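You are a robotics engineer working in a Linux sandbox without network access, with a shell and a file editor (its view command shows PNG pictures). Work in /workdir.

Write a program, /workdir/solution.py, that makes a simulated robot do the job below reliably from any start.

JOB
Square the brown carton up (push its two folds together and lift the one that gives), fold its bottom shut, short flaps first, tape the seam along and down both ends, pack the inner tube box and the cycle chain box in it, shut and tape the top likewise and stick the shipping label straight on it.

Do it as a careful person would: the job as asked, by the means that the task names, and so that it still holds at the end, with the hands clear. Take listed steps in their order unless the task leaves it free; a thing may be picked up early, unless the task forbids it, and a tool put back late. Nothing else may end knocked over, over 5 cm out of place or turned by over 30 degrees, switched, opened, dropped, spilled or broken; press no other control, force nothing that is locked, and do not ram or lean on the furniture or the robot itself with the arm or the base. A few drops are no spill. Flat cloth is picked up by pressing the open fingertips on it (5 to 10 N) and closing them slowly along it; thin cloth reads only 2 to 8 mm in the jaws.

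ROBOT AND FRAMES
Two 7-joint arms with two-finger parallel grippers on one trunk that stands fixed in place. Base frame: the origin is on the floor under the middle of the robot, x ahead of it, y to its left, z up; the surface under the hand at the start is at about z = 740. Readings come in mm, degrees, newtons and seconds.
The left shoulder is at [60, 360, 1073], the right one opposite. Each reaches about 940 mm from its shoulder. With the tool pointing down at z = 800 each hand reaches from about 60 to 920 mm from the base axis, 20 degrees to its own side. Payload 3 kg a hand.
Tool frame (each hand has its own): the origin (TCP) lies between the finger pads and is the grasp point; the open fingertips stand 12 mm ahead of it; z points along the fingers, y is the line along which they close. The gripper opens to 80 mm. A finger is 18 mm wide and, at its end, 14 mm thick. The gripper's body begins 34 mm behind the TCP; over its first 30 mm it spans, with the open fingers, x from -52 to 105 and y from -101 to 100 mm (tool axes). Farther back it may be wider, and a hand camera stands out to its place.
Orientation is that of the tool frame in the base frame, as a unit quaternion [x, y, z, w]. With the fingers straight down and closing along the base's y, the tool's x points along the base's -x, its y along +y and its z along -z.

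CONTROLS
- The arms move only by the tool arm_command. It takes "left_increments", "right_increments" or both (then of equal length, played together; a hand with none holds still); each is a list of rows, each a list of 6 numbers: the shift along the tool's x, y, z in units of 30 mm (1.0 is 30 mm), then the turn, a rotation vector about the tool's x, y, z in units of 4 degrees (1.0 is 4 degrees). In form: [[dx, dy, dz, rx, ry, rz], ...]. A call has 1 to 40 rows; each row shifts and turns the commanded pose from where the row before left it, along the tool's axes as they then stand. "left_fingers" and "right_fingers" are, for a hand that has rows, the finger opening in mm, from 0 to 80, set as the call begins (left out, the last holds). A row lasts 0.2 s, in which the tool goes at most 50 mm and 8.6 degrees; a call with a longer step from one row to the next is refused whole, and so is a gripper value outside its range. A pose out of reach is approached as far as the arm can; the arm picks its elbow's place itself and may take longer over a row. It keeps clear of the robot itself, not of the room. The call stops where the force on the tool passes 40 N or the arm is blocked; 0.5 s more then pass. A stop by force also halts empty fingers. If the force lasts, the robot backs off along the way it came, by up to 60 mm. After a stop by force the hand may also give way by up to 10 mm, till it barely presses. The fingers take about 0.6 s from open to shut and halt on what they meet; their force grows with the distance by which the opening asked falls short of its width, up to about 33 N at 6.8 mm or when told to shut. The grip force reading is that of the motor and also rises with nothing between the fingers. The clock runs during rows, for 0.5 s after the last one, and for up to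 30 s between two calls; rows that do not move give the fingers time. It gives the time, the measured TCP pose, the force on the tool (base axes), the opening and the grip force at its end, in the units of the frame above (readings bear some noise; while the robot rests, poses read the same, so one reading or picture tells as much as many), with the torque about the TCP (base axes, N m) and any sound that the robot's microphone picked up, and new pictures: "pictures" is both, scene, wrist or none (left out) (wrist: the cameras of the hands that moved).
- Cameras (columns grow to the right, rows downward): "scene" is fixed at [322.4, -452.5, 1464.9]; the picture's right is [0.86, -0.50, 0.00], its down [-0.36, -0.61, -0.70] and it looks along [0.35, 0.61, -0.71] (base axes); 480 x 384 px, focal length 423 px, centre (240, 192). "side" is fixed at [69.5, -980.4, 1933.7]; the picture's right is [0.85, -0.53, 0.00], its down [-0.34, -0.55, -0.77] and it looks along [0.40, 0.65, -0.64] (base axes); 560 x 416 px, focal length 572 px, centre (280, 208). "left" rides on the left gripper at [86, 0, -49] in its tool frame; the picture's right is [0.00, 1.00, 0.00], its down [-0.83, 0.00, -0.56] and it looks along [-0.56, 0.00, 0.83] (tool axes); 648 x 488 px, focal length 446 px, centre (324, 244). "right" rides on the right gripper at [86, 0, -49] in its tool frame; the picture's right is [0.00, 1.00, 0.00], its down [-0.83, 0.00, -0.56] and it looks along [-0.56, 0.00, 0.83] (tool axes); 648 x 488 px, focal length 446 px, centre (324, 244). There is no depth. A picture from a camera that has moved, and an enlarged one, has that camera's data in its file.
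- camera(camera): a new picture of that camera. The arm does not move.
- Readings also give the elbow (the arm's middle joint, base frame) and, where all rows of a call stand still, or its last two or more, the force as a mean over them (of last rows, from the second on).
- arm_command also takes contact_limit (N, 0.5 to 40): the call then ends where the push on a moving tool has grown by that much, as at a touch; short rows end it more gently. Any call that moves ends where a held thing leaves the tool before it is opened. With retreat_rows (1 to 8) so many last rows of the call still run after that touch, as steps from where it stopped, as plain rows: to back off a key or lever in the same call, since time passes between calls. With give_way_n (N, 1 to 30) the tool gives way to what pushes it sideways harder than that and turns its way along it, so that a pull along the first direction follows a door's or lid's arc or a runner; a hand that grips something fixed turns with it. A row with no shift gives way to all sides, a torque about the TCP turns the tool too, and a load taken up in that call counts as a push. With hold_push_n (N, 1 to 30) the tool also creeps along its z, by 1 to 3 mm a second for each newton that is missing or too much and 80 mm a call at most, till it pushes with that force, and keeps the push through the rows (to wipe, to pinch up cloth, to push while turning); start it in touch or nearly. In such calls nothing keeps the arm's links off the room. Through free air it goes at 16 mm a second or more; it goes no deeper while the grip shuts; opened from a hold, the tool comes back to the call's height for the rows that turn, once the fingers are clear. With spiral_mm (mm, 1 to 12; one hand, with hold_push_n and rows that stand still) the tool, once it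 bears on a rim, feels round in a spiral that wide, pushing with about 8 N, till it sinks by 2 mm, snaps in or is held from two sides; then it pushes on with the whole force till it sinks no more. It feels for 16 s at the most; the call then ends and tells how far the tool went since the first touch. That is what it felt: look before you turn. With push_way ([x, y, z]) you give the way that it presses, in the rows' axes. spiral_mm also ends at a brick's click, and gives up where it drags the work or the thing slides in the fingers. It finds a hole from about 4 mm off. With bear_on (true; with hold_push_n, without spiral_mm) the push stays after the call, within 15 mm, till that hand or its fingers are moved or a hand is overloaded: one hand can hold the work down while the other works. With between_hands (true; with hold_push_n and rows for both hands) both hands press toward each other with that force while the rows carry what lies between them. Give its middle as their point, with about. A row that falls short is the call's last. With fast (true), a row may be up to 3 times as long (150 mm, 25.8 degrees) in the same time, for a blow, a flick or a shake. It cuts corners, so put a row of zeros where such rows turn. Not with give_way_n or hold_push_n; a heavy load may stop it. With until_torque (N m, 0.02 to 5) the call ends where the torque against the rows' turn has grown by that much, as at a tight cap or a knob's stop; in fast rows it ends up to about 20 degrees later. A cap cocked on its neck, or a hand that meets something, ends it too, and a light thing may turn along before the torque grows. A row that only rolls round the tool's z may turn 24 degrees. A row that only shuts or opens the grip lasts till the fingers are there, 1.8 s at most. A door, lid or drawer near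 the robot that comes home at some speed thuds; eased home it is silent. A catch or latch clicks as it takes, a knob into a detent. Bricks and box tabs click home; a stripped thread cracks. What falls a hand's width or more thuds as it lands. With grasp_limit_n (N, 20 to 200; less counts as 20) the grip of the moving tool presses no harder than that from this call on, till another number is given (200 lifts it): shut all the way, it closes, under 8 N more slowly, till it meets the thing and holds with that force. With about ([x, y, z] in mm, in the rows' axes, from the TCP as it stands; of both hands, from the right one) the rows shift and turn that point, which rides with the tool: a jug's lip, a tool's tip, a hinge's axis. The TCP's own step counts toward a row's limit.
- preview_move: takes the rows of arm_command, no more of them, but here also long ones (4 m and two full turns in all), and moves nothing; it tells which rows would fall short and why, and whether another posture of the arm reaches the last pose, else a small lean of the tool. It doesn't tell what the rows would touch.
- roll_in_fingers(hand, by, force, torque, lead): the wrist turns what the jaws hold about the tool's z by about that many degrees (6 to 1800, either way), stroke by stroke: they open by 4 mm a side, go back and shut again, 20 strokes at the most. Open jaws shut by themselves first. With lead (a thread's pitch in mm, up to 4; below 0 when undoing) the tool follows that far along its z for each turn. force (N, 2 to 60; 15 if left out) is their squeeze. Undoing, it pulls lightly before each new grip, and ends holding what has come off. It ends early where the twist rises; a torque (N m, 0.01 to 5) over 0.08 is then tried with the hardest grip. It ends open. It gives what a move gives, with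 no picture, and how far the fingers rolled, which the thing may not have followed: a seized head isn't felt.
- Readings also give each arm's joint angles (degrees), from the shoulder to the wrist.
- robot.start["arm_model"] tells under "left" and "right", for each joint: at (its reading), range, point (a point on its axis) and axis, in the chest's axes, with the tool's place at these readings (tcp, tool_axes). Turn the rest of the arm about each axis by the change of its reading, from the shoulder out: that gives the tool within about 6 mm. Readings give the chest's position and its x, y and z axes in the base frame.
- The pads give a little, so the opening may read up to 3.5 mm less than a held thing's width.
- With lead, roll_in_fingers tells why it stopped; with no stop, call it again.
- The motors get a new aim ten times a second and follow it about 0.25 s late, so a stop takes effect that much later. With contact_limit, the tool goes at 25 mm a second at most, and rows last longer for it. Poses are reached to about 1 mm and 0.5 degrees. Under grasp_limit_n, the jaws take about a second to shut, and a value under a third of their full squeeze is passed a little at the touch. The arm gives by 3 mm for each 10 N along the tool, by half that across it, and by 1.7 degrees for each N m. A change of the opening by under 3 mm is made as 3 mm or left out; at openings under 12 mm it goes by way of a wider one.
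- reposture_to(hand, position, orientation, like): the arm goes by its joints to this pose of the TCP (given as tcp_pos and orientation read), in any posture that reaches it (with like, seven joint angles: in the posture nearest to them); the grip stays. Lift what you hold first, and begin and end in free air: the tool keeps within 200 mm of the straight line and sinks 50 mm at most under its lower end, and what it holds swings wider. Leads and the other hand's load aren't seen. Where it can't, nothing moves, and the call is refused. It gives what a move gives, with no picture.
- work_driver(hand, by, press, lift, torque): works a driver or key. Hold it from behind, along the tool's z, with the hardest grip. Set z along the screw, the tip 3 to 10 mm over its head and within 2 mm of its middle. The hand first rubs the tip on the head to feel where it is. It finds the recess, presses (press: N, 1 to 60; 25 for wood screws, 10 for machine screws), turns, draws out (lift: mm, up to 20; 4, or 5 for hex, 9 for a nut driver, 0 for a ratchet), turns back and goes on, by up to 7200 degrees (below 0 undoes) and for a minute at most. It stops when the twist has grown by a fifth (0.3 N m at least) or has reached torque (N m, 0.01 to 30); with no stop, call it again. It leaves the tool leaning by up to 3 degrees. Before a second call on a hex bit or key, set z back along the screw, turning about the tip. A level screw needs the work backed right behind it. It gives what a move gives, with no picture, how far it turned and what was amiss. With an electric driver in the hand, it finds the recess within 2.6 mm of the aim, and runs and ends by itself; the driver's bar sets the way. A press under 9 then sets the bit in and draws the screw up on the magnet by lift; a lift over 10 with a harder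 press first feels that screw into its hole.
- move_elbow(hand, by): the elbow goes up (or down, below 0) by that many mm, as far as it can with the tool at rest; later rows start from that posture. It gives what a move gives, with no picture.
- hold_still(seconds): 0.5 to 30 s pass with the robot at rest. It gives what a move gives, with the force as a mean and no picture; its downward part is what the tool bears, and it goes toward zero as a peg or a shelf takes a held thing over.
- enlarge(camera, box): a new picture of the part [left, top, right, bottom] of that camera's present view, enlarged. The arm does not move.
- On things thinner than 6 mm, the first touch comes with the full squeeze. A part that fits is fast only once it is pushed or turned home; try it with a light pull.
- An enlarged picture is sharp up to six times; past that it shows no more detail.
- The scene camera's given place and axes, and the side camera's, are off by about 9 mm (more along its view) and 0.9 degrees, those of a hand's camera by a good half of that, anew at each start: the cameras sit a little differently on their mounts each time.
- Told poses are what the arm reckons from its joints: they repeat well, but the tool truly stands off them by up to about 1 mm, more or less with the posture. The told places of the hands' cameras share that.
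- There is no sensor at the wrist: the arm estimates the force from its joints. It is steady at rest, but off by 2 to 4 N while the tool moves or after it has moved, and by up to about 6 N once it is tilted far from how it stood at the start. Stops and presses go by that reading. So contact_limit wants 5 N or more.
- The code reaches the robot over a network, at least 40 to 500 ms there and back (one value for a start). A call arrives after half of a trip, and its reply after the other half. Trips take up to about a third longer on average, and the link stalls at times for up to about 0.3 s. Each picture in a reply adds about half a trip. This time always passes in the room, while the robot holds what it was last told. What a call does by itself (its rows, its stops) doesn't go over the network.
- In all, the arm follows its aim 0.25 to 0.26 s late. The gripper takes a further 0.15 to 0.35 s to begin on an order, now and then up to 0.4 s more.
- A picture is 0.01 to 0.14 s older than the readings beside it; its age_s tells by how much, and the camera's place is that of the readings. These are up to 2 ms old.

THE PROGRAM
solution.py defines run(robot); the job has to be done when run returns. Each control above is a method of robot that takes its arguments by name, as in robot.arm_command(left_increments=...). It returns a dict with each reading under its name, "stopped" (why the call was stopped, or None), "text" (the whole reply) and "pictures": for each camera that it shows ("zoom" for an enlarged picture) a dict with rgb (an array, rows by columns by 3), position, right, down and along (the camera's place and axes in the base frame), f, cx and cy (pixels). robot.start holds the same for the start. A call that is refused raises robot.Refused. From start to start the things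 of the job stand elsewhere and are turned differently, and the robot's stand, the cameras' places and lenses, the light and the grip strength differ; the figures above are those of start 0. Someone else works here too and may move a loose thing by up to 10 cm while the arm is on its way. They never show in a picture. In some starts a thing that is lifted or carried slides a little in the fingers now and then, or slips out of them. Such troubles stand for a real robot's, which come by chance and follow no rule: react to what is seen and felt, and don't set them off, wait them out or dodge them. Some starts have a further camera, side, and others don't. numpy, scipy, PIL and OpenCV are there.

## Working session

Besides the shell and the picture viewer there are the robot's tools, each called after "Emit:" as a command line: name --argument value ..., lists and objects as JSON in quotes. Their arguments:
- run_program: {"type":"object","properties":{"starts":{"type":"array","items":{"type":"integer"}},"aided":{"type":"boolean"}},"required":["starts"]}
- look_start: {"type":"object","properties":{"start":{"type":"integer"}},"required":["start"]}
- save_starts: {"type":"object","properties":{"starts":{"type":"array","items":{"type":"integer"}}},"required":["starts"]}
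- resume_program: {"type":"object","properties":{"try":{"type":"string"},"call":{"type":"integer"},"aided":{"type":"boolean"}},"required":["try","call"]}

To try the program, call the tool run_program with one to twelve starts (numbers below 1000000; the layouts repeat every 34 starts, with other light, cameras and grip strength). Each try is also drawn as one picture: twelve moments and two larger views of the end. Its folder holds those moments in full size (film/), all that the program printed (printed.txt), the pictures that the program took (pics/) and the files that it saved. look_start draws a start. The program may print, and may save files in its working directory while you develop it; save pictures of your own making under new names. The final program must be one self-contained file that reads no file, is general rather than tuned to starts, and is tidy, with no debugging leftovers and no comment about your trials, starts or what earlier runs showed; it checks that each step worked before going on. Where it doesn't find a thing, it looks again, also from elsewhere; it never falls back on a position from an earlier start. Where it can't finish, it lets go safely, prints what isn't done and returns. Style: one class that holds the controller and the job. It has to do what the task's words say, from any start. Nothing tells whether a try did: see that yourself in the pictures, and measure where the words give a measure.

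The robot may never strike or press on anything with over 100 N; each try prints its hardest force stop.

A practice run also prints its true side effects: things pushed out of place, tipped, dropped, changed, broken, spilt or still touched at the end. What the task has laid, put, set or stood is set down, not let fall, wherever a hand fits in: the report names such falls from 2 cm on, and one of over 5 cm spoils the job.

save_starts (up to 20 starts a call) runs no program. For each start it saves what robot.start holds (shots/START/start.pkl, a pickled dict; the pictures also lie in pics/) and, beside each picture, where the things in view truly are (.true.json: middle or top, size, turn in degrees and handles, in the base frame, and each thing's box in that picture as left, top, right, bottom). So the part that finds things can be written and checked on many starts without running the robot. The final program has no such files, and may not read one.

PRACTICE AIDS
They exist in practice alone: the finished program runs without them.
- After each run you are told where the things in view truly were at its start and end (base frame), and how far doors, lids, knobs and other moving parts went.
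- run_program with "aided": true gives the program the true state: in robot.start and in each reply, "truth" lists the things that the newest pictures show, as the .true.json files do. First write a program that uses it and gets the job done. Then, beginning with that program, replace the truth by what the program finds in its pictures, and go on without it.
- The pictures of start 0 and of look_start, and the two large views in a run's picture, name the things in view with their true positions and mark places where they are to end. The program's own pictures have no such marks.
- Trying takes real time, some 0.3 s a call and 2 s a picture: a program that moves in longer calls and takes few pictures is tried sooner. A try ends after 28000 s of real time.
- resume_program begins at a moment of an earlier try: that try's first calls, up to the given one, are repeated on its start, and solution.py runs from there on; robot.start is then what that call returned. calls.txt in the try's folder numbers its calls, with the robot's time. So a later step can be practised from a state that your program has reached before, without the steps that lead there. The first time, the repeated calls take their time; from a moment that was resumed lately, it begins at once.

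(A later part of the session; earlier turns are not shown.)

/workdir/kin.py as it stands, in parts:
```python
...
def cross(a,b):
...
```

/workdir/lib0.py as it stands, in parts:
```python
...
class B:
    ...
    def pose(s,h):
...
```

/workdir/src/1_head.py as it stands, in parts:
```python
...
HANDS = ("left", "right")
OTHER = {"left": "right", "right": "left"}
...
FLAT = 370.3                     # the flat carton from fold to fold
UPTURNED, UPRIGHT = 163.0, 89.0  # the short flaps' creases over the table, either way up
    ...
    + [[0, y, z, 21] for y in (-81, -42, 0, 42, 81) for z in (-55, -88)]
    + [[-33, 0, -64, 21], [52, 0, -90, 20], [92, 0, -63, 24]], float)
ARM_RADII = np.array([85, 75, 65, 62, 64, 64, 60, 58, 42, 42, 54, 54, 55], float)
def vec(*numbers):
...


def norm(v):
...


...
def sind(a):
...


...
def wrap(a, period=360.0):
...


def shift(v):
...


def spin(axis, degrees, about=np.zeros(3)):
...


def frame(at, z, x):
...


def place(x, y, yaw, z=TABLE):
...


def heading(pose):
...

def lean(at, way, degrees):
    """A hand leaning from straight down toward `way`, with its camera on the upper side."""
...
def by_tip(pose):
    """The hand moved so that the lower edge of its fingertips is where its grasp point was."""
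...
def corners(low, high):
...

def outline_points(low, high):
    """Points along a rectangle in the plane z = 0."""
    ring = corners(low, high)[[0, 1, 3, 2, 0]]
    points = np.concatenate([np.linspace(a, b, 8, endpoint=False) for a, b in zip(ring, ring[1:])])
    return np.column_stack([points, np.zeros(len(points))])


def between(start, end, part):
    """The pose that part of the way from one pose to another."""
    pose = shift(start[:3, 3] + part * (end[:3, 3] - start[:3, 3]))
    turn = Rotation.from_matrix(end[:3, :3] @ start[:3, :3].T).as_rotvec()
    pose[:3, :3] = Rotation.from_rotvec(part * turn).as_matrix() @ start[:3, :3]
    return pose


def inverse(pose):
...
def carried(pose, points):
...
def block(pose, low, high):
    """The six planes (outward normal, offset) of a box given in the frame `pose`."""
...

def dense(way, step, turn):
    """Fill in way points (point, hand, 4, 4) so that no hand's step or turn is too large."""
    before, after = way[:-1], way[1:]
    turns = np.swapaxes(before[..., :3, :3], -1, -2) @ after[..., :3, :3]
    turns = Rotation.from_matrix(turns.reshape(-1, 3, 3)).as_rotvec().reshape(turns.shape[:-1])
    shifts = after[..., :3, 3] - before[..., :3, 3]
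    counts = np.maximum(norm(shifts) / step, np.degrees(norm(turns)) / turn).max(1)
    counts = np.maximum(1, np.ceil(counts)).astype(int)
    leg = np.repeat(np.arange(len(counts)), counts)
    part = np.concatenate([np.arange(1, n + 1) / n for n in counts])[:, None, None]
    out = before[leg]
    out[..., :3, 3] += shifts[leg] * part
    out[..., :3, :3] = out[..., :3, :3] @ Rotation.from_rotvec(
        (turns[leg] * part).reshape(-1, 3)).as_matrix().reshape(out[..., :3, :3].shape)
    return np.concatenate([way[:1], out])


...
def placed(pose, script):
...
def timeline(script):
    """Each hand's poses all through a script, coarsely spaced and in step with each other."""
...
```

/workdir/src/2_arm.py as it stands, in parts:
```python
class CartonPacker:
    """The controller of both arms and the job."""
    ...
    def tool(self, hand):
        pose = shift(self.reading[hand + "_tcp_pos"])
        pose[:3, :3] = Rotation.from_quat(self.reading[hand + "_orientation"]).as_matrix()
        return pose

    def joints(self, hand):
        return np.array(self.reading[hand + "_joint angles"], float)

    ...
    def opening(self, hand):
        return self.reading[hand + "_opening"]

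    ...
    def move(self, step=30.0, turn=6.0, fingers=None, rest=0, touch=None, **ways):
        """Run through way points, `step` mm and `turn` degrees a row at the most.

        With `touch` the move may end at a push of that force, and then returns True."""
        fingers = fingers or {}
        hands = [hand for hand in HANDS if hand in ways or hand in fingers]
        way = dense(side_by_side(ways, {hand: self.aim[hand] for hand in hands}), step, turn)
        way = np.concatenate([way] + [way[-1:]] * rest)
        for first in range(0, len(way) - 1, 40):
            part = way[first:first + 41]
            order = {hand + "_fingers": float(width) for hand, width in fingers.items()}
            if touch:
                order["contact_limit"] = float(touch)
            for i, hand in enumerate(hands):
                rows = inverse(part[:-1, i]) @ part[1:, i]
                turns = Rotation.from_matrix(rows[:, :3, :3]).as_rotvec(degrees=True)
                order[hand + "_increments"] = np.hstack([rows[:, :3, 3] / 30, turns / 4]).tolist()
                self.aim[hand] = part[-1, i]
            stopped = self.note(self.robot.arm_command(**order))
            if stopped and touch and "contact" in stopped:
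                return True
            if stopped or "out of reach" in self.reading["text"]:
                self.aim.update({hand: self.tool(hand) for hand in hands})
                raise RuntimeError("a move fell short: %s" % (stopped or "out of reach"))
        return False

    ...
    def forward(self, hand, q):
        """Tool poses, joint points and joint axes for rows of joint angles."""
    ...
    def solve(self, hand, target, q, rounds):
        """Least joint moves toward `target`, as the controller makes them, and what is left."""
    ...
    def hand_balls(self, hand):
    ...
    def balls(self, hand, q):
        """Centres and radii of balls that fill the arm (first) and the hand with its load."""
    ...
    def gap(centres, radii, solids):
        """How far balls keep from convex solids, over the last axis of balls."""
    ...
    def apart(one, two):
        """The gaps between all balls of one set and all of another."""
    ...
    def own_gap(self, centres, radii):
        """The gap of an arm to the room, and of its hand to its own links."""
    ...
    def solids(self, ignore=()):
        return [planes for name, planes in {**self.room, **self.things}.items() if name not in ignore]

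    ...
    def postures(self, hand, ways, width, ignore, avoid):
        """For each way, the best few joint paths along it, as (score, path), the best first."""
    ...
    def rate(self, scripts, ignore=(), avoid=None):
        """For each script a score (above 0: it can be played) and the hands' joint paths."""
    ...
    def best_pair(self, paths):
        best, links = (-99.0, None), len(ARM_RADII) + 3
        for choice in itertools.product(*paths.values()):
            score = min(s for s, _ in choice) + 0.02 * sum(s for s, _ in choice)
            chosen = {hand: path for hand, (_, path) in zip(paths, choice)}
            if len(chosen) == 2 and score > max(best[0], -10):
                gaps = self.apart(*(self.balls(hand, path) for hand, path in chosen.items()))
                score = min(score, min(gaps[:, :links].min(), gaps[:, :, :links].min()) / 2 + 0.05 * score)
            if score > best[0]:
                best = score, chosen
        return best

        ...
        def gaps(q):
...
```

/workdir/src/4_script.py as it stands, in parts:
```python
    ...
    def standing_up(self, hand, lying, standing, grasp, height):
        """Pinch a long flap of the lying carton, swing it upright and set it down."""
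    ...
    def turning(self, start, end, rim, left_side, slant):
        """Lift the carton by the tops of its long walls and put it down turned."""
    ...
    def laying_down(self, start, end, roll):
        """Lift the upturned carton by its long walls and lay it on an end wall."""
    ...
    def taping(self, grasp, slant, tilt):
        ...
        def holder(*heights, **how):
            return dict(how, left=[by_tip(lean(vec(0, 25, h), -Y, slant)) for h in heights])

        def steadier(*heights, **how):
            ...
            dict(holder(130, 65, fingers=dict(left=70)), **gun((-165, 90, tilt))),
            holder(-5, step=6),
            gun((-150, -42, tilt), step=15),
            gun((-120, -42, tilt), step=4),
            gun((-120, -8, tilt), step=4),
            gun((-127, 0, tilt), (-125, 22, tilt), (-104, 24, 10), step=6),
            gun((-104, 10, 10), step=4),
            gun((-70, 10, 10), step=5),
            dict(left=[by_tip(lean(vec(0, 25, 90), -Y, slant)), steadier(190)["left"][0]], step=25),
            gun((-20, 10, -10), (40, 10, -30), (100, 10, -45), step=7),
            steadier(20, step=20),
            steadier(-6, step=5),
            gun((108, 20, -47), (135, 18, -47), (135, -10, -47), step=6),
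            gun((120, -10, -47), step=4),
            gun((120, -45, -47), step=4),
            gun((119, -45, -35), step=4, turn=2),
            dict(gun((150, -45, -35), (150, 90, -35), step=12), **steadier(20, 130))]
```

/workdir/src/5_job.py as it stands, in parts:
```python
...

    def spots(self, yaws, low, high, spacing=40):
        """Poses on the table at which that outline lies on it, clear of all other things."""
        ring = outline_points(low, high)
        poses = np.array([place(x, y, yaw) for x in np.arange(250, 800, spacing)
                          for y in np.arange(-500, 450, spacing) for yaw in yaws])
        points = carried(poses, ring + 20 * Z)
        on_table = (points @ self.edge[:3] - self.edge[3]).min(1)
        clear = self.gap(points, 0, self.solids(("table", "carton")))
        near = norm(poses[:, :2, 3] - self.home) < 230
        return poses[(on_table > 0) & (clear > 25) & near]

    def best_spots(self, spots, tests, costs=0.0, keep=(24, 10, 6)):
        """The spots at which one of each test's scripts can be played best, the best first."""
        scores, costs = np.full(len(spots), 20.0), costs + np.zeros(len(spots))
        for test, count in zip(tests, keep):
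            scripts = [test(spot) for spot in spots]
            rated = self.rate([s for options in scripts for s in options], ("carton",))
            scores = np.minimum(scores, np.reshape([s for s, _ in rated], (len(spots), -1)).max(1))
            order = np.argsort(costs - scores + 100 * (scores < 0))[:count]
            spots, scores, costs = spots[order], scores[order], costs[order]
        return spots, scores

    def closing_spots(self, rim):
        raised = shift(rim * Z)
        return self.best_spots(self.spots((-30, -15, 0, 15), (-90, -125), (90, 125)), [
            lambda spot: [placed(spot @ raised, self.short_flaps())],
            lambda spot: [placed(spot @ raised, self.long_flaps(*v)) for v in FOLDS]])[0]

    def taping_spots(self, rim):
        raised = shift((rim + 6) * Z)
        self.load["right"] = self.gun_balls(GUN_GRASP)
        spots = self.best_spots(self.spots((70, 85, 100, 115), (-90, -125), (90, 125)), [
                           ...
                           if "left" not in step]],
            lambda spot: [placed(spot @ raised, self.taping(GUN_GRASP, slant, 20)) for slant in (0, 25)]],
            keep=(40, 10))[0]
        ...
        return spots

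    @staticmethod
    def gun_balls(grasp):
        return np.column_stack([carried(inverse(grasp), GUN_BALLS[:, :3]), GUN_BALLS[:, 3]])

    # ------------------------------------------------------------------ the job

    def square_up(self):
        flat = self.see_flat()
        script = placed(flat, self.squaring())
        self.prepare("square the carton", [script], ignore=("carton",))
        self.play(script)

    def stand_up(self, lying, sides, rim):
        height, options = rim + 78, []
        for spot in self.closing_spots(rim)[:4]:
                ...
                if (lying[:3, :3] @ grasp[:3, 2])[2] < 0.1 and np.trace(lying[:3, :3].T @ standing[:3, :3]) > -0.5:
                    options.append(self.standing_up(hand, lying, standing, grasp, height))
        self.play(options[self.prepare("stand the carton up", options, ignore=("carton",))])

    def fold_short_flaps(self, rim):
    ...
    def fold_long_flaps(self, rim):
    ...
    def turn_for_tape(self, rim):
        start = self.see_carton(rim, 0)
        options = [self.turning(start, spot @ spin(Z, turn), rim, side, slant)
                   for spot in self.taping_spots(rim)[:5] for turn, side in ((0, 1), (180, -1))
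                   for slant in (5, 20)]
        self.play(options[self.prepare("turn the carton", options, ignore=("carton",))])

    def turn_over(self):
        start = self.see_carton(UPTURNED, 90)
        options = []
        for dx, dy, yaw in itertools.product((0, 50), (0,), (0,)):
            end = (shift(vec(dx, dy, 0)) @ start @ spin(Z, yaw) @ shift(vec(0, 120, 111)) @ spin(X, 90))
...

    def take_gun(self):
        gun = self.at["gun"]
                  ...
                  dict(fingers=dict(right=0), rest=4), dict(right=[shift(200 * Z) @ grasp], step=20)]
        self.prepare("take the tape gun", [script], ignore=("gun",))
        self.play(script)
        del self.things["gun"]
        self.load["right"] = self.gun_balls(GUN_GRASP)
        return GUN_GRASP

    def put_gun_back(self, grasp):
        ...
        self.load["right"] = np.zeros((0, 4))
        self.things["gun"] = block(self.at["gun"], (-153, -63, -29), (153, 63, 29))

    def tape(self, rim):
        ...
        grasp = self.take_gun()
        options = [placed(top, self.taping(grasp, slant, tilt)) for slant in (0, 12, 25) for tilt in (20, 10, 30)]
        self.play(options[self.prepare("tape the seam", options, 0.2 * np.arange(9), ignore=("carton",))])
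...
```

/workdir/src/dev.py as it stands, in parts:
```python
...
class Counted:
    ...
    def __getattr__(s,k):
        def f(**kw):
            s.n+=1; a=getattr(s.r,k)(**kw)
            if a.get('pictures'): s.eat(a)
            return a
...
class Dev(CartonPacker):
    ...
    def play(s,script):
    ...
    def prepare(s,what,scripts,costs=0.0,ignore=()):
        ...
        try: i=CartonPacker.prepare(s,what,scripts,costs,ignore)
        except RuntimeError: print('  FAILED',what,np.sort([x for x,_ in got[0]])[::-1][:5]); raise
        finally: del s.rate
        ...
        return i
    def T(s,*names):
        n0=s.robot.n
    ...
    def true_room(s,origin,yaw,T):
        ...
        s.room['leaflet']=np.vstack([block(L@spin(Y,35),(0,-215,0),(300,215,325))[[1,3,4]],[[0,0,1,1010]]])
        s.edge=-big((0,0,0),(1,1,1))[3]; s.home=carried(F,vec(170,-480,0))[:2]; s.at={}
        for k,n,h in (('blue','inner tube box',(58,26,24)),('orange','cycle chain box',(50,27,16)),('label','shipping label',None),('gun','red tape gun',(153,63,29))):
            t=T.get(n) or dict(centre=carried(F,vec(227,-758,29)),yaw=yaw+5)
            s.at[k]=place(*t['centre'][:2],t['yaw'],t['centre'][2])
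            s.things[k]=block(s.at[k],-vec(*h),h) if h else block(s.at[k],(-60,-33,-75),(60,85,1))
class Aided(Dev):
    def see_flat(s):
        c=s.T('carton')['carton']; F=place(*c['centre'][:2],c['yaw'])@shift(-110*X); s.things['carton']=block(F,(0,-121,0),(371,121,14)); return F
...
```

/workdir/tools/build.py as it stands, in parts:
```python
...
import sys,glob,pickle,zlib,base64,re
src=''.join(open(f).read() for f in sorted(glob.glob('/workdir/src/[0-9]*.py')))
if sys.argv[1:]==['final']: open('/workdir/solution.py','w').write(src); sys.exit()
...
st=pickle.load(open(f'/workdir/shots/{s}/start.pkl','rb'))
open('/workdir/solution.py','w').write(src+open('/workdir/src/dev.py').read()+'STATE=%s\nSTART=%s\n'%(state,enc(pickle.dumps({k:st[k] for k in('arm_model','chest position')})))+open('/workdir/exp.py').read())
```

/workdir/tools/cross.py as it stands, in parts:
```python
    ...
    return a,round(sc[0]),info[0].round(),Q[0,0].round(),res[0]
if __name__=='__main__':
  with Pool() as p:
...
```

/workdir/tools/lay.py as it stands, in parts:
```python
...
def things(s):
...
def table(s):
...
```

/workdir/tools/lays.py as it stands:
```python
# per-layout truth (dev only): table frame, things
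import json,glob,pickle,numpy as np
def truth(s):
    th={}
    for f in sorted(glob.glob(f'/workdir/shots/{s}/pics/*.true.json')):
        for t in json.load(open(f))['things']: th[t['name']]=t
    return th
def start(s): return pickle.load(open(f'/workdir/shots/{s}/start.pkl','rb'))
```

```bash
cd /workdir && python3 - <<'E'
p='src/1_head.py'; s=open(p).read()
s=s.replace("[92, 0, -63, 24]","[92, 0, -64, 20]").replace("np.linspace(a, b, 8, endpoint","np.linspace(a, b, 14, endpoint")
open(p,'w').write(s)
p='src/4_script.py'; s=open(p).read()
s=s.replace('''    @staticmethod
    def squaring():''','''    @staticmethod
    def sliding(way, spots):
        """Press shut fingers on two spots along the flat carton's middle and take it along."""
        def both(poses, up, **how):
            return dict(how, **{
                hand: [pose @ frame(vec(x, 0, up + np.interp(x, [0, 150], [21, 25])), -Z,
                                    X * (x - spots[OTHER[hand]])) for pose in poses]
                for hand, x in spots.items()})

        return [both(way[:1], 110, fingers=dict(left=0, right=0)), both(way[:1], 14, step=20),
                both(way[:1], -6, step=4), both(way[1:], -6, step=10, turn=3), both(way[-1:], 110, step=15)]

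    @staticmethod
    def squaring():''')
open(p,'w').write(s)
p='src/5_job.py'; s=open(p).read()
a=s.index('    def spots('); b=s.index('    def best_spots')
s=s[:a]+'''    def spots(self, yaws, half, support, spacing=40):
        """Poses within reach at which a rectangle is clear of other things and its support on the table."""
        poses = np.array([place(x, y, yaw) for x in np.arange(250, 800, spacing)
                          for y in np.arange(-500, 450, spacing) for yaw in yaws])
        reach = np.max([norm(poses[:, :2, 3] - arm["points"][0, :2]) for arm in self.arms.values()], 0)
        poses = poses[(reach < 880) & (self.inside_edge(poses, support) > 0)]
        return poses[self.clearance(poses, half) > 12]

    def inside_edge(self, poses, half):
        return (carried(poses, outline_points(half)) @ self.edge[:3] - self.edge[3]).min(-1)

    def clearance(self, poses, half):
        return self.gap(carried(poses, outline_points(half) + 20 * Z), 0, self.solids(("table", "carton")))

'''+s[b:]
s=s.replace("(-90, -125), (90, 125))","(90, 125), (95, 125))")
a=s.index('    def square_up('); b=s.index('    def stand_up')
s=s[:a]+'''    def slide_flat(self, flat, goals):
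        """One stroke that slides the flat carton toward one of the goals, around other things."""
        to_middle, half = shift(FLAT / 2 * X), (FLAT / 2, 121)
        start, strokes = flat @ to_middle, []
        inward = self.edge[:3]
        for goal, share, back, aside in itertools.product(goals, (1, 0.6, 0.3), (0, 50, 100), (0, -40, 40)):
            bulge = aside * np.cross(Z, inward) - back * inward
            way = np.array([shift(bulge * sind(180 * t)) @ between(start, goal, t)
                            for t in np.linspace(0, share, 9)])
            clear = self.clearance(way, half)
            cost = (60 * (1 - share) + distance(way[-1], goal) / 10 + distance(start, goal) / 40 + norm(bulge) / 40
                    + 2 * max(0, min(clear[0], 8) - clear.min()))
            if self.inside_edge(way, (0, 0)).min() > 45:
                strokes.append((cost, way @ inverse(to_middle)))
        options = []
        for cost, way in sorted(strokes, key=lambda stroke: stroke[0])[:60]:
            for near, far in ((35, 335), (35, 250), (120, 335)):
                if min(self.inside_edge(way @ shift(x * X), (0, 0)).min() for x in (near, far)) > 20:
                    options += [(cost - (far - near) / 40, way, dict(zip(hands, (near, far))))
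                                for hands in (HANDS, HANDS[::-1])]
        costs, ways, spots = zip(*options)
        scripts = list(map(self.sliding, map(list, ways), spots))
        chosen = self.prepare("slide the carton", scripts, np.array(costs), ("carton",))
        self.play(scripts[chosen])
        self.at["carton"] = ways[chosen][-1]

    def square_up(self):
        from_middle = shift(-FLAT / 2 * X)
        flat = self.see_flat()
        goals = self.spots(np.arange(-150, -50, 15), (FLAT / 2 + 15, 121), (FLAT / 2 + 15, 80), 30)
        goals, scores = self.best_spots(
            goals, [lambda spot: [placed(spot @ from_middle, self.squaring())]],
            [distance(goal @ from_middle, flat) / 60 for goal in goals], keep=(4,))
        for attempt in range(6):
            script = placed(flat, self.squaring())
            if (self.rate([script], ("carton",))[0][0] > min(scores[0] - 3, 6 - attempt)
                    and self.inside_edge(flat @ inverse(from_middle), (FLAT / 2 + 10, 70)) > 0):
                break
            self.slide_flat(flat, goals)
            flat = self.see_flat()
        self.prepare("square the carton", [script], ignore=("carton",))
        self.play(script)
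        self.at["carton"] = flat @ frame(vec(281, 120.5, 75), -Y, Z)

'''+s[b:]
s=s.replace('''                    options.append(self.standing_up(hand, lying, standing, grasp, height))
        self.play(options[self.prepare("stand the carton up", options, ignore=("carton",))])
''','''                    options.append((standing, self.standing_up(hand, lying, standing, grasp, height)))
        self.carry("stand the carton up", options)

    def carry(self, what, options):
        ends, scripts = zip(*options)
        chosen = self.prepare(what, scripts, ignore=("carton",))
        self.play(scripts[chosen])
        self.at["carton"] = ends[chosen]
''')
s=s.replace('''        options = [self.turning(start, spot @ spin(Z, turn), rim, side, slant)
                   for spot in self.taping_spots(rim)[:5] for turn, side in ((0, 1), (180, -1))
                   for slant in (5, 20)]
        self.play(options[self.prepare("turn the carton", options, ignore=("carton",))])
''','''        self.carry("turn the carton", [
            (spot, self.turning(start, spot @ spin(Z, turn), rim, side, slant))
            for spot in self.taping_spots(rim)[:5] for turn, side in ((0, 1), (180, -1)) for slant in (5, 20)])
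''')
a=s.index('        options = []\n        for dx, dy, yaw'); b=s.index('    def take_gun')
s=s[:a]+'''        spots = self.spots((75, 90, 105), (90, 100), (90, 100))
        spots = spots[np.argsort([distance(spot, start) for spot in spots])[:12]]
        ends = spots @ shift(vec(0, 85, 111)) @ spin(X, 90)
        self.carry("lay the carton down", [(end @ shift(169 * Z) @ spin(X, 180), self.laying_down(start, end, roll))
                                           for end in ends for roll in (-60, -45, -30)])

'''+s[b:]
s=s.replace('''        del self.things["gun"]
''','''        del self.things["gun"], self.things["gun handle"]
''').replace('''        self.things["gun"] = block(self.at["gun"], (-153, -63, -29), (153, 63, 29))
''','''        self.mark_gun(self.at["gun"])

    def mark_gun(self, pose):
        self.at["gun"] = pose
        self.things["gun"] = block(pose, (-18, -63, -29), (153, 63, 29))
        self.things["gun handle"] = block(pose, (-153, -28, -29), (-18, -6, 15))
''').replace('ignore=("gun",)','ignore=("gun", "gun handle")')
open(p,'w').write(s)
p='src/1_head.py'; s=open(p).read()
s=s.replace('''def outline_points(low, high):
    """Points along a rectangle in the plane z = 0."""
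    ring = corners(low, high)[[0, 1, 3, 2, 0]]''','''def outline_points(half):
    """Points along a rectangle about the origin in the plane z = 0."""
    ring = corners(-vec(*half), half)[[0, 1, 3, 2, 0]]''')
s=s.replace('''def between(''','''def distance(one, two):
    """How far two poses are apart, a degree counting as 3 mm."""
    turn = np.arccos(np.clip((np.sum(one[:3, :3] * two[:3, :3]) - 1) / 2, -1, 1))
    return norm(one[:3, 3] - two[:3, 3]) + 3 * np.degrees(turn)


def between(''')
open(p,'w').write(s)
p='src/dev.py'; s=open(p).read()
s=s.replace("; s.home=carried(F,vec(170,-480,0))[:2]; s.at={}","; s.at={}")
s=s.replace("(-60,-33,-75),(60,85,1))\n","(-60,-33,-75),(60,85,1))\n        s.mark_gun(s.at['gun'])\n")
open(p,'w').write(s)
E
cat > tools/fake.py <<'E'
# kinematics-only robot: fake.py layouts...  (runs the planning of the whole job with perfect outcomes)
import sys,glob,os,io,contextlib
os.environ['OMP_NUM_THREADS']=os.environ['OPENBLAS_NUM_THREADS']='1'
sys.path.insert(0,'/workdir/tools')
import lays
exec(''.join(open(f).read() for f in sorted(glob.glob('/workdir/src/[0-9]*.py')))+open('/workdir/src/dev.py').read())
class FakeRobot:
    class Refused(Exception): pass
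    def __init__(s,n): s.start=lays.start(n); s.now={k:v for k,v in s.start.items() if k!='pictures'}; s.now['text']=''; s.k=CartonPacker(s); s.n=0
    def set(s,h,q):
        T=s.k.forward(h,q)[0][0]; s.now=dict(s.now,**{h+'_tcp_pos':T[:3,3],h+'_orientation':Rotation.from_matrix(T[:3,:3]).as_quat(),h+'_joint angles':q[0]}); s.k.reading=s.now
    def arm_command(s,**kw):
        s.n+=1
        for h in HANDS:
            if h+'_increments' in kw:
                T=s.k.tool(h); q=s.k.joints(h)[None]
                for r in np.array(kw[h+'_increments']):
                    D=shift(r[:3]*30); D[:3,:3]=Rotation.from_rotvec(r[3:]*4,degrees=True).as_matrix(); T=T@D
                    if r.any(): q,e=s.k.solve(h,T,q,2); assert e[0]<3,'fell short'
                s.set(h,s.k.solve(h,T,q,4)[0]); s.now[h+'_opening']=kw.get(h+'_fingers',s.now[h+'_opening'])
        return s.now
    def reposture_to(s,hand,like,**k): s.n+=1; s.set(hand,np.array([like])); return s.now
    def hold_still(s,**k): return s.now
    def camera(s,**k): return s.now
class Fake(Dev):
    def see_flat(s):
        F=s.at['carton']; s.things['carton']=block(F,(0,-121,0),(371,121,14)); s.log+=' flat'+s.tab(F@shift(185*X)); return F
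    def see_tube(s):
        P=s.at['carton']; s.things['carton']=block(P,(-80,-135,0),(80,135,241 if 'up' not in s.log.split() else 169)); return P
    def see_carton(s,rim,yaw):
        P=s.at['carton']; P=place(*P[:2,3],yaw+wrap(heading(P)-yaw,180)); s.things['carton']=block(P,(-80,-115,0),(80,115,rim+80))
        if s.tab(P) not in s.log[-60:]: s.log+=' '+s.tab(P)
        return P
    def tab(s,P): return '(%.0f,%.0f|%.0f)'%(*(inverse(s.table)@P)[:2,3],heading(P))
    def prepare(s,what,*a,**k):
        f=io.StringIO()
        try:
            with contextlib.redirect_stdout(f): i=Dev.prepare(s,what,*a,**k)
        except RuntimeError: s.log+=f.getvalue().strip(); raise
        s.log+=' %s:%.0f'%(what[:4].strip(),float(f.getvalue().split('score')[-1].split()[0])); return i
BASE={1:(-425,-525),3:(-425,-575),6:(-425,-525),8:(-375,-525),18:(-425,-525),23:(-425,-525),32:(-475,-525)}
def make(n):
    T=lays.truth(n); b=Fake(FakeRobot(n)); b.log=''
    if 'red tape gun' in T: g=T['red tape gun']; F=place(*g['centre'][:2],g['yaw']-5)@shift(vec(-227,758,0)); b.true_room(F[:2,3],g['yaw']-5,T)
    else: b.true_room(-vec(*BASE[n]),0,T)
    c=T['brown carton inside']; b.at['carton']=place(*c['top'][:2],c['yaw'])@shift(vec(-110,40,0))
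    return b
def job(b):
    b.square_up(); b.stand_up(b.see_tube(),(1,),UPTURNED)
    for rim in (UPTURNED,UPRIGHT):
        b.fold_short_flaps(rim); b.fold_long_flaps(rim); b.turn_for_tape(rim); b.tape(rim)
        if rim==UPTURNED:
            b.turn_over(); b.log+=' up '; b.stand_up(b.see_tube(),(1,-1),UPRIGHT)
            for k in ('blue','orange'): del b.things[k]
def one(n):
    b=make(n); t=time.process_time()
    try: job(b)
    except (RuntimeError,AssertionError,ValueError) as e: b.log+=' !! %s'%e
    return '%d #%d %.0fs%s'%(n,b.robot.n,time.process_time()-t,b.log)
if __name__=='__main__':
    from multiprocessing import Pool
    for r in Pool(2).imap(one,[int(a) for a in sys.argv[1:]] or range(34)): print(r,flush=True)
E
timeout 550 python3 tools/fake.py 9 2 30 12 29 20
```

```text
9 #77 11s flat(203,-455|-90) slid:19 flat(145,-445|-105) squa:7 stan:19 (115,-475|0) fold:19 fold:20 turn:19 (195,-475|85) take:20FAILED tape the seam [-99. -99. -99. -99. -99.] !! the arms find no way to tape the seam
2 #0 3s flat(246,-436|-10)FAILED slide the carton [-11.2 -13.6 -23.7 -24.3 -25.6] !! the arms find no way to slide the carton
30 #88 10s flat(232,-439|-17) slid:5 flat(205,-515|-135) squa:3 stan:18 (345,-505|-15) fold:19 fold:20 turn:3 (145,-985|100) take:6FAILED tape the seam [-99. -99. -99. -99. -99.] !! the arms find no way to tape the seam
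12 #0 2s flat(175,-459|-147)FAILED slide the carton [-99. -99. -99. -99. -99.] !! the arms find no way to slide the carton
29 #0 2s flat(209,-488|-105)FAILED slide the carton [-99. -99. -99. -99. -99.] !! the arms find no way to slide the carton
20 #0 0s flat(144,-490|-83)FAILED square the carton [-6.1] !! the arms find no way to square the carton
```

```bash
cd /workdir && python3 - <<'E'
p='src/dev.py'; s=open(p).read()
s=s.replace('''    def T(s,*names):''','''    def why(s,script,ignore=('carton',)):
        line=timeline(script); best={}
        for h,w in line.items():
            held=np.vstack([s.hand_balls(h)]); c=carried(w,held[:,:3]); o=h+':'
            for k,pl in {**s.room,**s.things}.items():
                g=s.gap(c,held[:,3],[pl])
                if k not in ignore and g.min()<25: o+=' %s %.0f@%d'%(k,g.min(),g.argmin())
            f=s.postures(h,[w],40,list(s.room)+list(s.things),None)[0]
            if f:
                sc,q=f[0]; a=s.arms[h]; m=np.minimum(q-a['low'],a['high']-q); m[:,3]=np.minimum(m[:,3],q[:,3]-35); k,j=np.unravel_index(m.argmin(),m.shape); g=s.own_gap(*s.balls(h,q))
                o+=' | arm %.0f q%d %.0f@%d/%d own %.0f@%d miss %.0f'%(sc,j+1,m.min(),k,len(w),g.min(),g.argmin(),norm(s.forward(h,q)[0][:,:3,3]-w[:,:3,3]).max()); best[h]=q
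            else: o+=' | no posture'
            print('   ',o)
        if len(best)==2:
            g=s.apart(*(s.balls(h,q) for h,q in best.items())); L=16; g[:,L:,L:]=99; print('    pair %.0f'%g.min(),np.unravel_index(g.argmin(),g.shape))
    def T(s,*names):''')
s=s.replace("np.sort([x for x,_ in got[0]])[::-1][:5]); raise","np.sort([x for x,_ in got[0]])[::-1][:5]); s.why(scripts[np.argmax([x for x,_ in got[0]])],ignore); raise")
open(p,'w').write(s)
p='src/5_job.py'; s=open(p).read()
s=s.replace('''        poses = poses[(reach < 880) & (self.inside_edge(poses, support) > 0)]
''','''        near = norm(poses[:, :3, 3] - self.bench) < 240
        poses = poses[near & (reach < 880) & (self.inside_edge(poses, support) > 0)]
''').replace('''        flat = self.see_flat()
        goals =''','''        flat = self.see_flat()
        self.bench = carried(flat, FLAT / 2 * X)
        goals =''')
open(p,'w').write(s)
E
timeout 550 python3 tools/fake.py 9 2 12 29 20
```

```text
9 #77 11s flat(203,-455|-90) slid:19 flat(145,-445|-105) squa:7 stan:19 (115,-475|0) fold:19 fold:20 turn:19 (195,-475|85) take:20FAILED tape the seam [-99. -99. -99. -99. -99.]
    left: | arm -828 q7 0@22/46 own -139@22 miss 16
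    right: | arm 9 q4 11@4/46 own 176@8 miss 0
    pair 19 (np.int64(13), np.int64(14), np.int64(16)) !! the arms find no way to tape the seam
2 #0 4s flat(246,-436|-10)FAILED slide the carton [-11.2 -13.6 -23.7 -24.3 -25.6]
    left: | arm 18 q7 24@11/12 own 134@0 miss 0
    right: orange 21@9 | arm 19 q7 20@11/12 own 168@3 miss 0
    pair -64 (np.int64(9), np.int64(11), np.int64(11)) !! the arms find no way to slide the carton
12 #0 3s flat(175,-459|-147)FAILED slide the carton [-99. -99. -99. -99. -99.]
    left: blue 12@3 | no posture
    right: gun 16@4 | arm 19 q4 23@0/7 own 171@4 miss 0 !! the arms find no way to slide the carton
29 #0 2s flat(209,-488|-105)FAILED slide the carton [-99. -99. -99. -99. -99.]
    left: blue 12@5 label -16@7 | no posture
    right: gun 5@3 | arm 19 q4 27@9/10 own 171@7 miss 0 !! the arms find no way to slide the carton
20 #0 0s flat(144,-490|-83)FAILED square the carton [-6.1]
    left: blue 0@3 | arm 19 q4 46@0/29 own 63@0 miss 0
    right: gun -10@3 gun handle 14@3 | arm 19 q2 56@4/29 own 166@3 miss 0
    pair 99 (np.int64(0), np.int64(16), np.int64(16)) !! the arms find no way to square the carton
```

```bash
cd /workdir && python3 - <<'E'
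p='src/1_head.py'; s=open(p).read()
s=s.replace('''def dense(''','''def drum(pose, radius, height):
    """The planes of an upright cylinder, `height` up and down from the origin of `pose`."""
    return np.vstack([block(pose @ spin(Z, a), (-radius, -radius, -height), (radius, radius, height))
                      for a in (0, 30, 60)])


def dense(''')
open(p,'w').write(s)
p='src/2_arm.py'; s=open(p).read()
s=s.replace('''                score = min(score, min(gaps[:, :links].min(), gaps[:, :, :links].min()) / 2 + 0.05 * score)''','''                gaps[:, links:, links:] += 25
                score = min(score, gaps.min() / 2 + 0.05 * score)''')
s=s.replace("if name not in ignore]","if name.split()[0] not in ignore]")
open(p,'w').write(s)
p='src/4_script.py'; s=open(p).read()
a=s.index('    @staticmethod\n    def sliding'); b=s.index('    @staticmethod\n    def squaring')
s=s[:a]+'''    def sliding(self, way, spots, slant):
        """Press shut fingers on two spots along the flat carton's middle and take it along."""
        def hand_at(hand, pose, up):
            at = carried(pose, vec(spots[hand], 0, up + np.interp(spots[hand], [0, 150], [9, 12.4])))
            reach = (at - self.arms[hand]["points"][0]) * vec(1, 1, 0)
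            if not slant:
                return frame(at + 12.6 * Z, -Z, pose[:3, 0] * (spots[hand] - spots[OTHER[hand]]))
            return shift(2 * Z) @ by_tip(lean(at, reach, slant))

        def both(poses, up, **how):
            return dict(how, **{hand: [hand_at(hand, pose, up) for pose in poses] for hand in HANDS})

        return [both(way[:1], 110, fingers=dict(left=0, right=0)), both(way[:1], 14, step=20),
                both(way[:1], -6, step=4), both(way[1:], -6, step=10, turn=3), both(way[-1:], 110, step=15)]

'''+s[b:]
s=s.replace('''            return dict(how, left=[by_tip(lean(vec(0, 25, h), -Y, slant)) for h in heights])''','''            return dict(how, left=[lean(vec(0, 25, h), Y, -slant) @ shift(-12.6 * Z) for h in heights])''')
s=s.replace('''dict(left=[by_tip(lean(vec(0, 25, 90), -Y, slant)), steadier(190)["left"][0]], step=25)''','''dict(left=holder(90)["left"] + steadier(190)["left"], step=25)''')
open(p,'w').write(s)
p='src/5_job.py'; s=open(p).read()
s=s.replace('''        self.things["gun"] = block(pose, (-18, -63, -29), (153, 63, 29))
''','''        self.things["gun"] = drum(pose @ shift(vec(35.5, 9.5, 0)), 53, 29)
        self.things["gun nose"] = block(pose, (60, -63, -29), (153, -15, 29))
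''').replace('''        del self.things["gun"], self.things["gun handle"]
''','''        self.forget("gun")
''').replace('ignore=("gun", "gun handle")','ignore=("gun",)')
s=s.replace('''    def mark_gun''','''    def forget(self, thing):
        self.things = {name: planes for name, planes in self.things.items() if name.split()[0] != thing}

    def mark_gun''')
s=s.replace('''[:60]:''','''[:40]:''').replace('''                    options += [(cost - (far - near) / 40, way, dict(zip(hands, (near, far))))
                                for hands in (HANDS, HANDS[::-1])]
        costs, ways, spots = zip(*options)
        scripts = list(map(self.sliding, map(list, ways), spots))''','''                    options += [(cost - (far - near) / 40, list(way), dict(zip(hands, (near, far))), slant)
                                for hands in (HANDS, HANDS[::-1]) for slant in (0, 30)]
        costs, ways, spots, slants = zip(*options)
        scripts = list(map(self.sliding, ways, spots, slants))''')
s=s.replace('''            cost = (60 * (1 - share) + distance(way[-1], goal) / 10 + distance(start, goal) / 40 + norm(bulge) / 40
                    + 2 * max(0, min(clear[0], 8) - clear.min()))
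            if self.inside_edge(way, (0, 0)).min() > 45:
                strokes.append((cost, way @ inverse(to_middle)))
        options = []
        for cost, way in sorted(strokes, key=lambda stroke: stroke[0])[:40]:''','''            cost = (20 * (1 - share) + distance(start, goal) / 60 + norm(bulge) / 40
                    + max(0, min(clear[0], 8) - clear.min()))
            if self.inside_edge(way, (0, 0)).min() > 45:
                strokes.setdefault(share, []).append((cost, way @ inverse(to_middle)))
        options = []
        for cost, way in (s for group in strokes.values() for s in sorted(group, key=lambda s: s[0])[:8]):''').replace("start, strokes = flat @ to_middle, []","start, strokes = flat @ to_middle, {}")
s=s.replace("for slant in (0, 25)]]","for slant in (0, 15)]]").replace("for slant in (0, 12, 25) for tilt","for slant in (8, 15, 0) for tilt")
open(p,'w').write(s)
E
timeout 570 python3 tools/fake.py 9 2 12 29 20 30
```

```text
9 #202 18s flat(203,-455|-90) slid:19 flat(145,-445|-105) squa:9 stan:19 (115,-475|0) fold:19 fold:17 turn:19 (155,-435|85) take:20 tape:15 put:19 lay:16 up  stan:19 (115,-475|0) fold:20 fold:13 turn:18 (195,-555|85) take:20 tape:12 put:19
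2 #216 20s flat(246,-436|-10) slid:17 flat(156,-489|-48) slid:13 flat(215,-505|-135) squa:14 stan:19 (185,-515|-15) fold:19 fold:17 turn:2 (225,-515|70) take:20 tape:10 put:19 lay:11 up  stan:18 (145,-475|15) fold:19 fold:13 turn:18 (225,-475|70) take:20 tape:8 put:19
12 #50 10s flat(175,-459|-147) slid:8 flat(141,-469|-150) slid:15 flat(141,-469|-150) slid:18 flat(141,-469|-150) slid:18 flat(141,-469|-150) slid:18 flat(141,-469|-150) slid:18 flat(141,-469|-150)FAILED square the carton [-99.]
    left: blue 5@3 | no posture
    right: gun handle 14@3 | arm 8 q4 10@24/29 own 159@27 miss 0 !! the arms find no way to square the carton
29 #46 11s flat(209,-488|-105) slid:12 flat(161,-491|-120) slid:13 flat(161,-491|-120) slid:13 flat(161,-491|-120) slid:13 flat(161,-491|-120) slid:13 flat(161,-491|-120) slid:13 flat(161,-491|-120)FAILED square the carton [-99.]
    left: blue 10@3 label 9@2 | arm -284 q4 -24@16/29 own 146@22 miss 31
    right: gun -6@3 gun handle 14@3 | arm 18 q4 24@24/29 own 166@3 miss 0
    pair 82 (np.int64(17), np.int64(11), np.int64(10)) !! the arms find no way to square the carton
20 #203 16s flat(144,-490|-83) slid:20 flat(105,-485|-90) squa:4 stan:16 (135,-505|15) fold:19 fold:17 turn:9 (175,-425|70) take:20 tape:6 put:19 lay:9 up  stan:19 (135,-465|0) fold:20 fold:13 turn:12 (135,-545|85) take:20 tape:12 put:19
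30 #44 15s flat(232,-439|-17) slid:11 flat(175,-485|-60) slid:12 flat(175,-485|-60) slid:12 flat(175,-485|-60) slid:12 flat(175,-485|-60) slid:12 flat(175,-485|-60) slid:12 flat(175,-485|-60)FAILED square the carton [-4.9]
    left: | arm 3 q4 3@0/29 own 122@0 miss 0
    right: gun -10@3 gun nose 3@3 | arm 20 q4 36@9/29 own 166@3 miss 0
    pair 50 (np.int64(17), np.int64(11), np.int64(10)) !! the arms find no way to square the carton
```

```bash
cd /workdir && python3 - <<'E'
p='src/5_job.py'; s=open(p).read()
s=s.replace("goals = self.spots(np.arange(-150, -50, 15), (FLAT / 2 + 15, 121), (FLAT / 2 + 15, 80), 30)","goals = self.spots(np.arange(-160, -55, 12), (FLAT / 2 + 15, 121), (FLAT / 2 + 15, 58), 24)")
s=s.replace("(FLAT / 2 + 10, 70)","(FLAT / 2 + 10, 52)")
s=s.replace('''            spots, scores, costs = spots[order], scores[order], costs[order]
        return spots, scores''','''            spots, scores, costs = spots[order], scores[order], costs[order]
        good = scores >= min(scores[0], max(scores[0] - 6, 2))
        return spots[good], scores[good]''')
open(p,'w').write(s)
E
timeout 575 python3 tools/fake.py 2>&1 | cut -c1-330 | sed 's/take:[0-9]* //g; s/put:[0-9]*//g; s/fold:/f/g; s/flat//g'
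```

```text
0 #208 20s (176,-454|-92) slid:16 (209,-497|-136) squa:20 stan:19 (185,-465|-15) f19 f17 turn:2 (225,-545|70) tape:16  lay:16 up  stan:19 (145,-465|15) f19 f13 turn:18 (145,-425|85) tape:10 
1 #208 20s (118,-465|-93) slid:20 (161,-473|-124) squa:20 stan:19 (185,-505|-15) f19 f17 turn:1 (225,-545|70) tape:16  lay:15 up  stan:19 (105,-505|0) f20 f13 turn:18 (145,-545|85) tape:12 
2 #73 13s (246,-436|-10) slid:16 (161,-487|-48) slid:13 (209,-523|-136) squa:15 stan:19 (185,-515|-15) f19 f17FAILED turn the carton [ -2.9  -2.9  -2.9 -16.6 -16.6]
    left: | arm 19 q4 39@2/20 own 95@17 miss 0
    right: | arm 16 q4 18@0/20 own 200@0 miss 0
    pair -17 (np.int64(3), np.int64(14), np.int64(10)) !! the arms find no way to turn the carton
3 #207 20s (124,-480|-66) slid:20 (65,-523|-88) squa:7 stan:19 (105,-475|0) f19 f17 turn:18 (145,-515|85) tape:19  lay:18 up  stan:19 (105,-515|0) f20 f13 turn:18 (145,-555|85) tape:11 
4 #208 22s (186,-440|-101) slid:20 (187,-499|-136) squa:20 stan:19 (235,-515|-15) f19 f17 turn:2 (195,-555|85) tape:18  lay:17 up  stan:18 (235,-475|15) f16 f13 turn:18 (155,-475|85) tape:12 
5 #204 21s (224,-485|-83) slid:16 (139,-475|-112) squa:12 stan:19 (115,-475|0) f19 f17 turn:19 (195,-515|85) tape:19  lay:17 up  stan:19 (235,-475|15) f17 f13 turn:18 (155,-475|85) tape:12 
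6 #208 22s (247,-446|-81) slid:16 (185,-449|-124) squa:20 stan:19 (185,-465|-15) f19 f17 turn:2 (225,-545|70) tape:16  lay:15 up  stan:19 (105,-505|0) f20 f13 turn:18 (145,-545|85) tape:12 
7 #207 21s (203,-455|-90) slid:12 (185,-473|-136) squa:20 stan:19 (185,-465|-15) f19 f17 turn:2 (225,-545|70) tape:16  lay:15 up  stan:19 (105,-505|0) f20 f13 turn:18 (145,-545|85) tape:12 
8 #208 22s (173,-425|-56) slid:12 (235,-473|-136) squa:18 stan:19 (235,-465|-15) f19 f17 turn:-2 (235,-545|70) tape:13  lay:13 up  stan:19 (115,-505|0) f20 f13 turn:18 (155,-465|85) tape:12 
9 #209 22s (203,-455|-90) slid:11 (187,-475|-136) squa:20 stan:19 (235,-515|-15) f19 f17 turn:2 (195,-555|85) tape:18  lay:17 up  stan:18 (235,-475|15) f16 f13 turn:18 (155,-475|85) tape:12 
10 #203 18s (217,-454|-153) squa:8 stan:18 (185,-465|-15) f19 f17 turn:2 (225,-545|70) tape:16  lay:15 up  stan:19 (105,-505|0) f20 f13 turn:18 (145,-545|85) tape:12 
11 #61 10s (183,-510|-64) slid:12 (183,-475|-124) squa:18 stan:19 (135,-515|-15) f19 f17FAILED turn the carton [ -3.3 -16.6 -99.  -99. ]
    left: | arm 19 q4 39@2/20 own 78@17 miss 0
    right: | arm 16 q4 18@0/20 own 200@0 miss 0
    pair -17 (np.int64(3), np.int64(14), np.int64(10)) !! the arms find no way to turn the carton
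12 #69 7s (175,-459|-147) slid:5 (90,-478|-136) squa:6 stan:19 (169,-399|15) f18 f13FAILED turn the carton [-29.9 -99.  -99.  -99. ]
    left: | arm -0 q4 1@18/19 own 131@18 miss 0
    right: | arm 9 q4 12@0/19 own 200@0 miss 0
    pair -70 (np.int64(0), np.int64(13), np.int64(6)) !! the arms find no way to turn the carton
13 #204 19s (232,-467|-46) slid:6 (185,-473|-136) squa:20 stan:19 (185,-465|-15) f19 f17 turn:2 (225,-545|70) tape:16  lay:16 up  stan:19 (145,-465|15) f19 f13 turn:18 (145,-425|85) tape:10 
14 #0 3s (253,-415|-125)FAILED slide the carton [-99. -99. -99. -99. -99.]
    left: blue 12@3 | no posture
    right: gun 6@5 | arm 19 q4 21@10/11 own 171@3 miss 0 !! the arms find no way to slide the carton
15 #206 18s (148,-476|-71) slid:14 (163,-501|-124) squa:19 stan:19 (115,-525|0) f19 f17 turn:19 (195,-565|85) tape:19  lay:17 up  stan:18 (115,-485|0) f20 f12 turn:19 (155,-445|85) tape:11 
16 #208 19s (222,-436|-124) slid:20 (211,-475|-136) squa:20 stan:19 (235,-515|-15) f19 f17 turn:2 (195,-555|85) tape:18  lay:17 up  stan:18 (235,-475|15) f16 f13 turn:18 (155,-475|85) tape:12 
17 #208 20s (271,-432|-86) slid:14 (237,-425|-124) squa:20 stan:19 (285,-465|-15) f19 f17 turn:2 (165,-425|100) tape:13  lay:14 up  stan:19 (205,-465|0) f20 f13 turn:18 (165,-465|85) tape:12 
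18 #207 18s (193,-476|-87) slid:18 (185,-497|-136) squa:20 stan:19 (185,-465|-15) f19 f17 turn:2 (225,-545|70) tape:16  lay:15 up  stan:19 (105,-505|0) f20 f13 turn:18 (145,-545|85) tape:12 
19 #208 19s (203,-455|-90) slid:12 (163,-499|-124) squa:17 stan:19 (115,-475|0) f19 f17 turn:19 (195,-515|85) tape:19  lay:17 up  stan:19 (235,-475|15) f16 f13 turn:18 (155,-435|85) tape:12 
20 #63 9s (144,-490|-83) slid:20 (87,-497|-88) squa:8 stan:17 (135,-545|15) f19 f17FAILED turn the carton [ -2.9  -2.9 -14.2 -14.2 -99. ]
    left: | arm 18 q4 29@0/14 own 129@13 miss 0
    right: | arm 19 q4 43@2/14 own 200@0 miss 0
    pair -18 (np.int64(3), np.int64(11), np.int64(14)) !! the arms find no way to turn the carton
21 #208 21s (232,-476|-75) slid:6 (213,-475|-136) squa:20 stan:19 (285,-515|-15) f19 f17 turn:2 (245,-555|85) tape:17  lay:17 up  stan:18 (245,-475|15) f17 f12 turn:18 (205,-515|85) tape:12 
22 #60 9s (219,-460|-93) slid:12 (183,-521|-124) squa:8 stan:19 (135,-505|-15) f19 f17FAILED turn the carton [ -2.9  -2.9 -14.2 -14.2 -99. ]
    left: | arm 19 q4 43@2/20 own 82@18 miss 0
    right: | arm 18 q4 29@0/20 own 200@0 miss 0
    pair -18 (np.int64(3), np.int64(14), np.int64(10)) !! the arms find no way to turn the carton
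23 #208 19s (203,-455|-90) slid:12 (209,-497|-136) squa:20 stan:19 (185,-465|-15) f19 f17 turn:2 (225,-545|70) tape:16  lay:15 up  stan:19 (105,-505|0) f20 f13 turn:18 (145,-545|85) tape:12 
24 #63 6s (240,-402|-58) slid:11 (90,-481|-136) squa:2 stan:18 (169,-470|0) f19 f5FAILED turn the carton [-9.3 -9.3 -9.3 -9.3 -9.3]
    left: | arm -9 q4 -8@0/13 own 193@0 miss 2
    right: | arm 18 q7 27@3/13 own 200@0 miss 0
    pair 19 (np.int64(0), np.int64(13), np.int64(6)) !! the arms find no way to turn the carton
25 #27 10s (137,-473|-82) slid:12 (191,-475|-136) squa:19FAILED stand the carton up [19. 19. 19. 18. 11.]
    right: | arm 19 q2 23@0/16 own 79@0 miss 0 !! the arms find no way to stand the carton up
26 #204 21s (214,-415|-74) slid:14 (235,-427|-64) squa:13 stan:18 (235,-515|15) f19 f17 turn:18 (155,-435|85) tape:15  lay:16 up  stan:19 (155,-475|0) f20 f13 turn:18 (155,-515|85) tape:12 
27 #0 2s (271,-435|-127)FAILED slide the carton [-99. -99. -99. -99. -99.]
    left: label 16@2 | no posture
    right: gun 5@3 | arm 16 q4 17@10/11 own 171@7 miss 0 !! the arms find no way to slide the carton
28 #64 9s (291,-501|-105) slid:6 (209,-523|-136) squa:14 stan:19 (225,-555|15) f19 f17FAILED turn the carton [ -6.5 -99.  -99.  -99. ]
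    left: | arm 16 q4 18@0/13 own 155@12 miss 0
    right: | arm 19 q4 50@10/13 own 200@0 miss 0
    pair -19 (np.int64(3), np.int64(11), np.int64(14)) !! the arms find no way to turn the carton
29 #71 7s (209,-488|-105) slid:14 (72,-496|-136) squa:2 stan:19 (168,-399|15) f18 f13FAILED turn the carton [-29.6 -99.  -99.  -99. ]
    left: | arm -0 q4 1@18/19 own 132@18 miss 0
    right: | arm 9 q4 12@0/19 own 200@0 miss 0
    pair -67 (np.int64(0), np.int64(13), np.int64(6)) !! the arms find no way to turn the carton
30 #40 13s (232,-439|-17) slid:13 (147,-442|-56) slid:1 (217,-497|-148) squa:10FAILED stand the carton up [18.9 18.6 17.9 17.6 13.1]
    right: | arm 19 q2 20@0/16 own 76@0 miss 0 !! the arms find no way to stand the carton up
31 #211 23s (204,-440|-124) slid:20 (213,-473|-136) squa:19 stan:19 (285,-545|-15) f19 f17 turn:9 (245,-505|85) tape:17  lay:19 up  stan:19 (205,-465|0) f20 f13 turn:19 (205,-425|85) tape:10 
32 #60 12s (187,-482|-99) slid:20 (183,-497|-124) squa:18 stan:19 (135,-505|-15) f19 f17FAILED turn the carton [ -2.9  -2.9 -14.2 -14.2 -99. ]
    left: | arm 19 q4 43@2/20 own 82@18 miss 0
    right: | arm 18 q4 29@0/20 own 200@0 miss 0
    pair -18 (np.int64(3), np.int64(14), np.int64(10)) !! the arms find no way to turn the carton
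33 #63 11s (304,-432|-83) slid:11 (209,-475|-136) squa:19 stan:19 (185,-515|-15) f19 f17FAILED turn the carton [ -3.   -3.   -3.  -16.6 -16.6]
    left: | arm 19 q4 39@2/20 own 95@17 miss 0
    right: | arm 16 q4 18@0/20 own 200@0 miss 0
    pair -17 (np.int64(3), np.int64(14), np.int64(10)) !! the arms find no way to turn the carton
```

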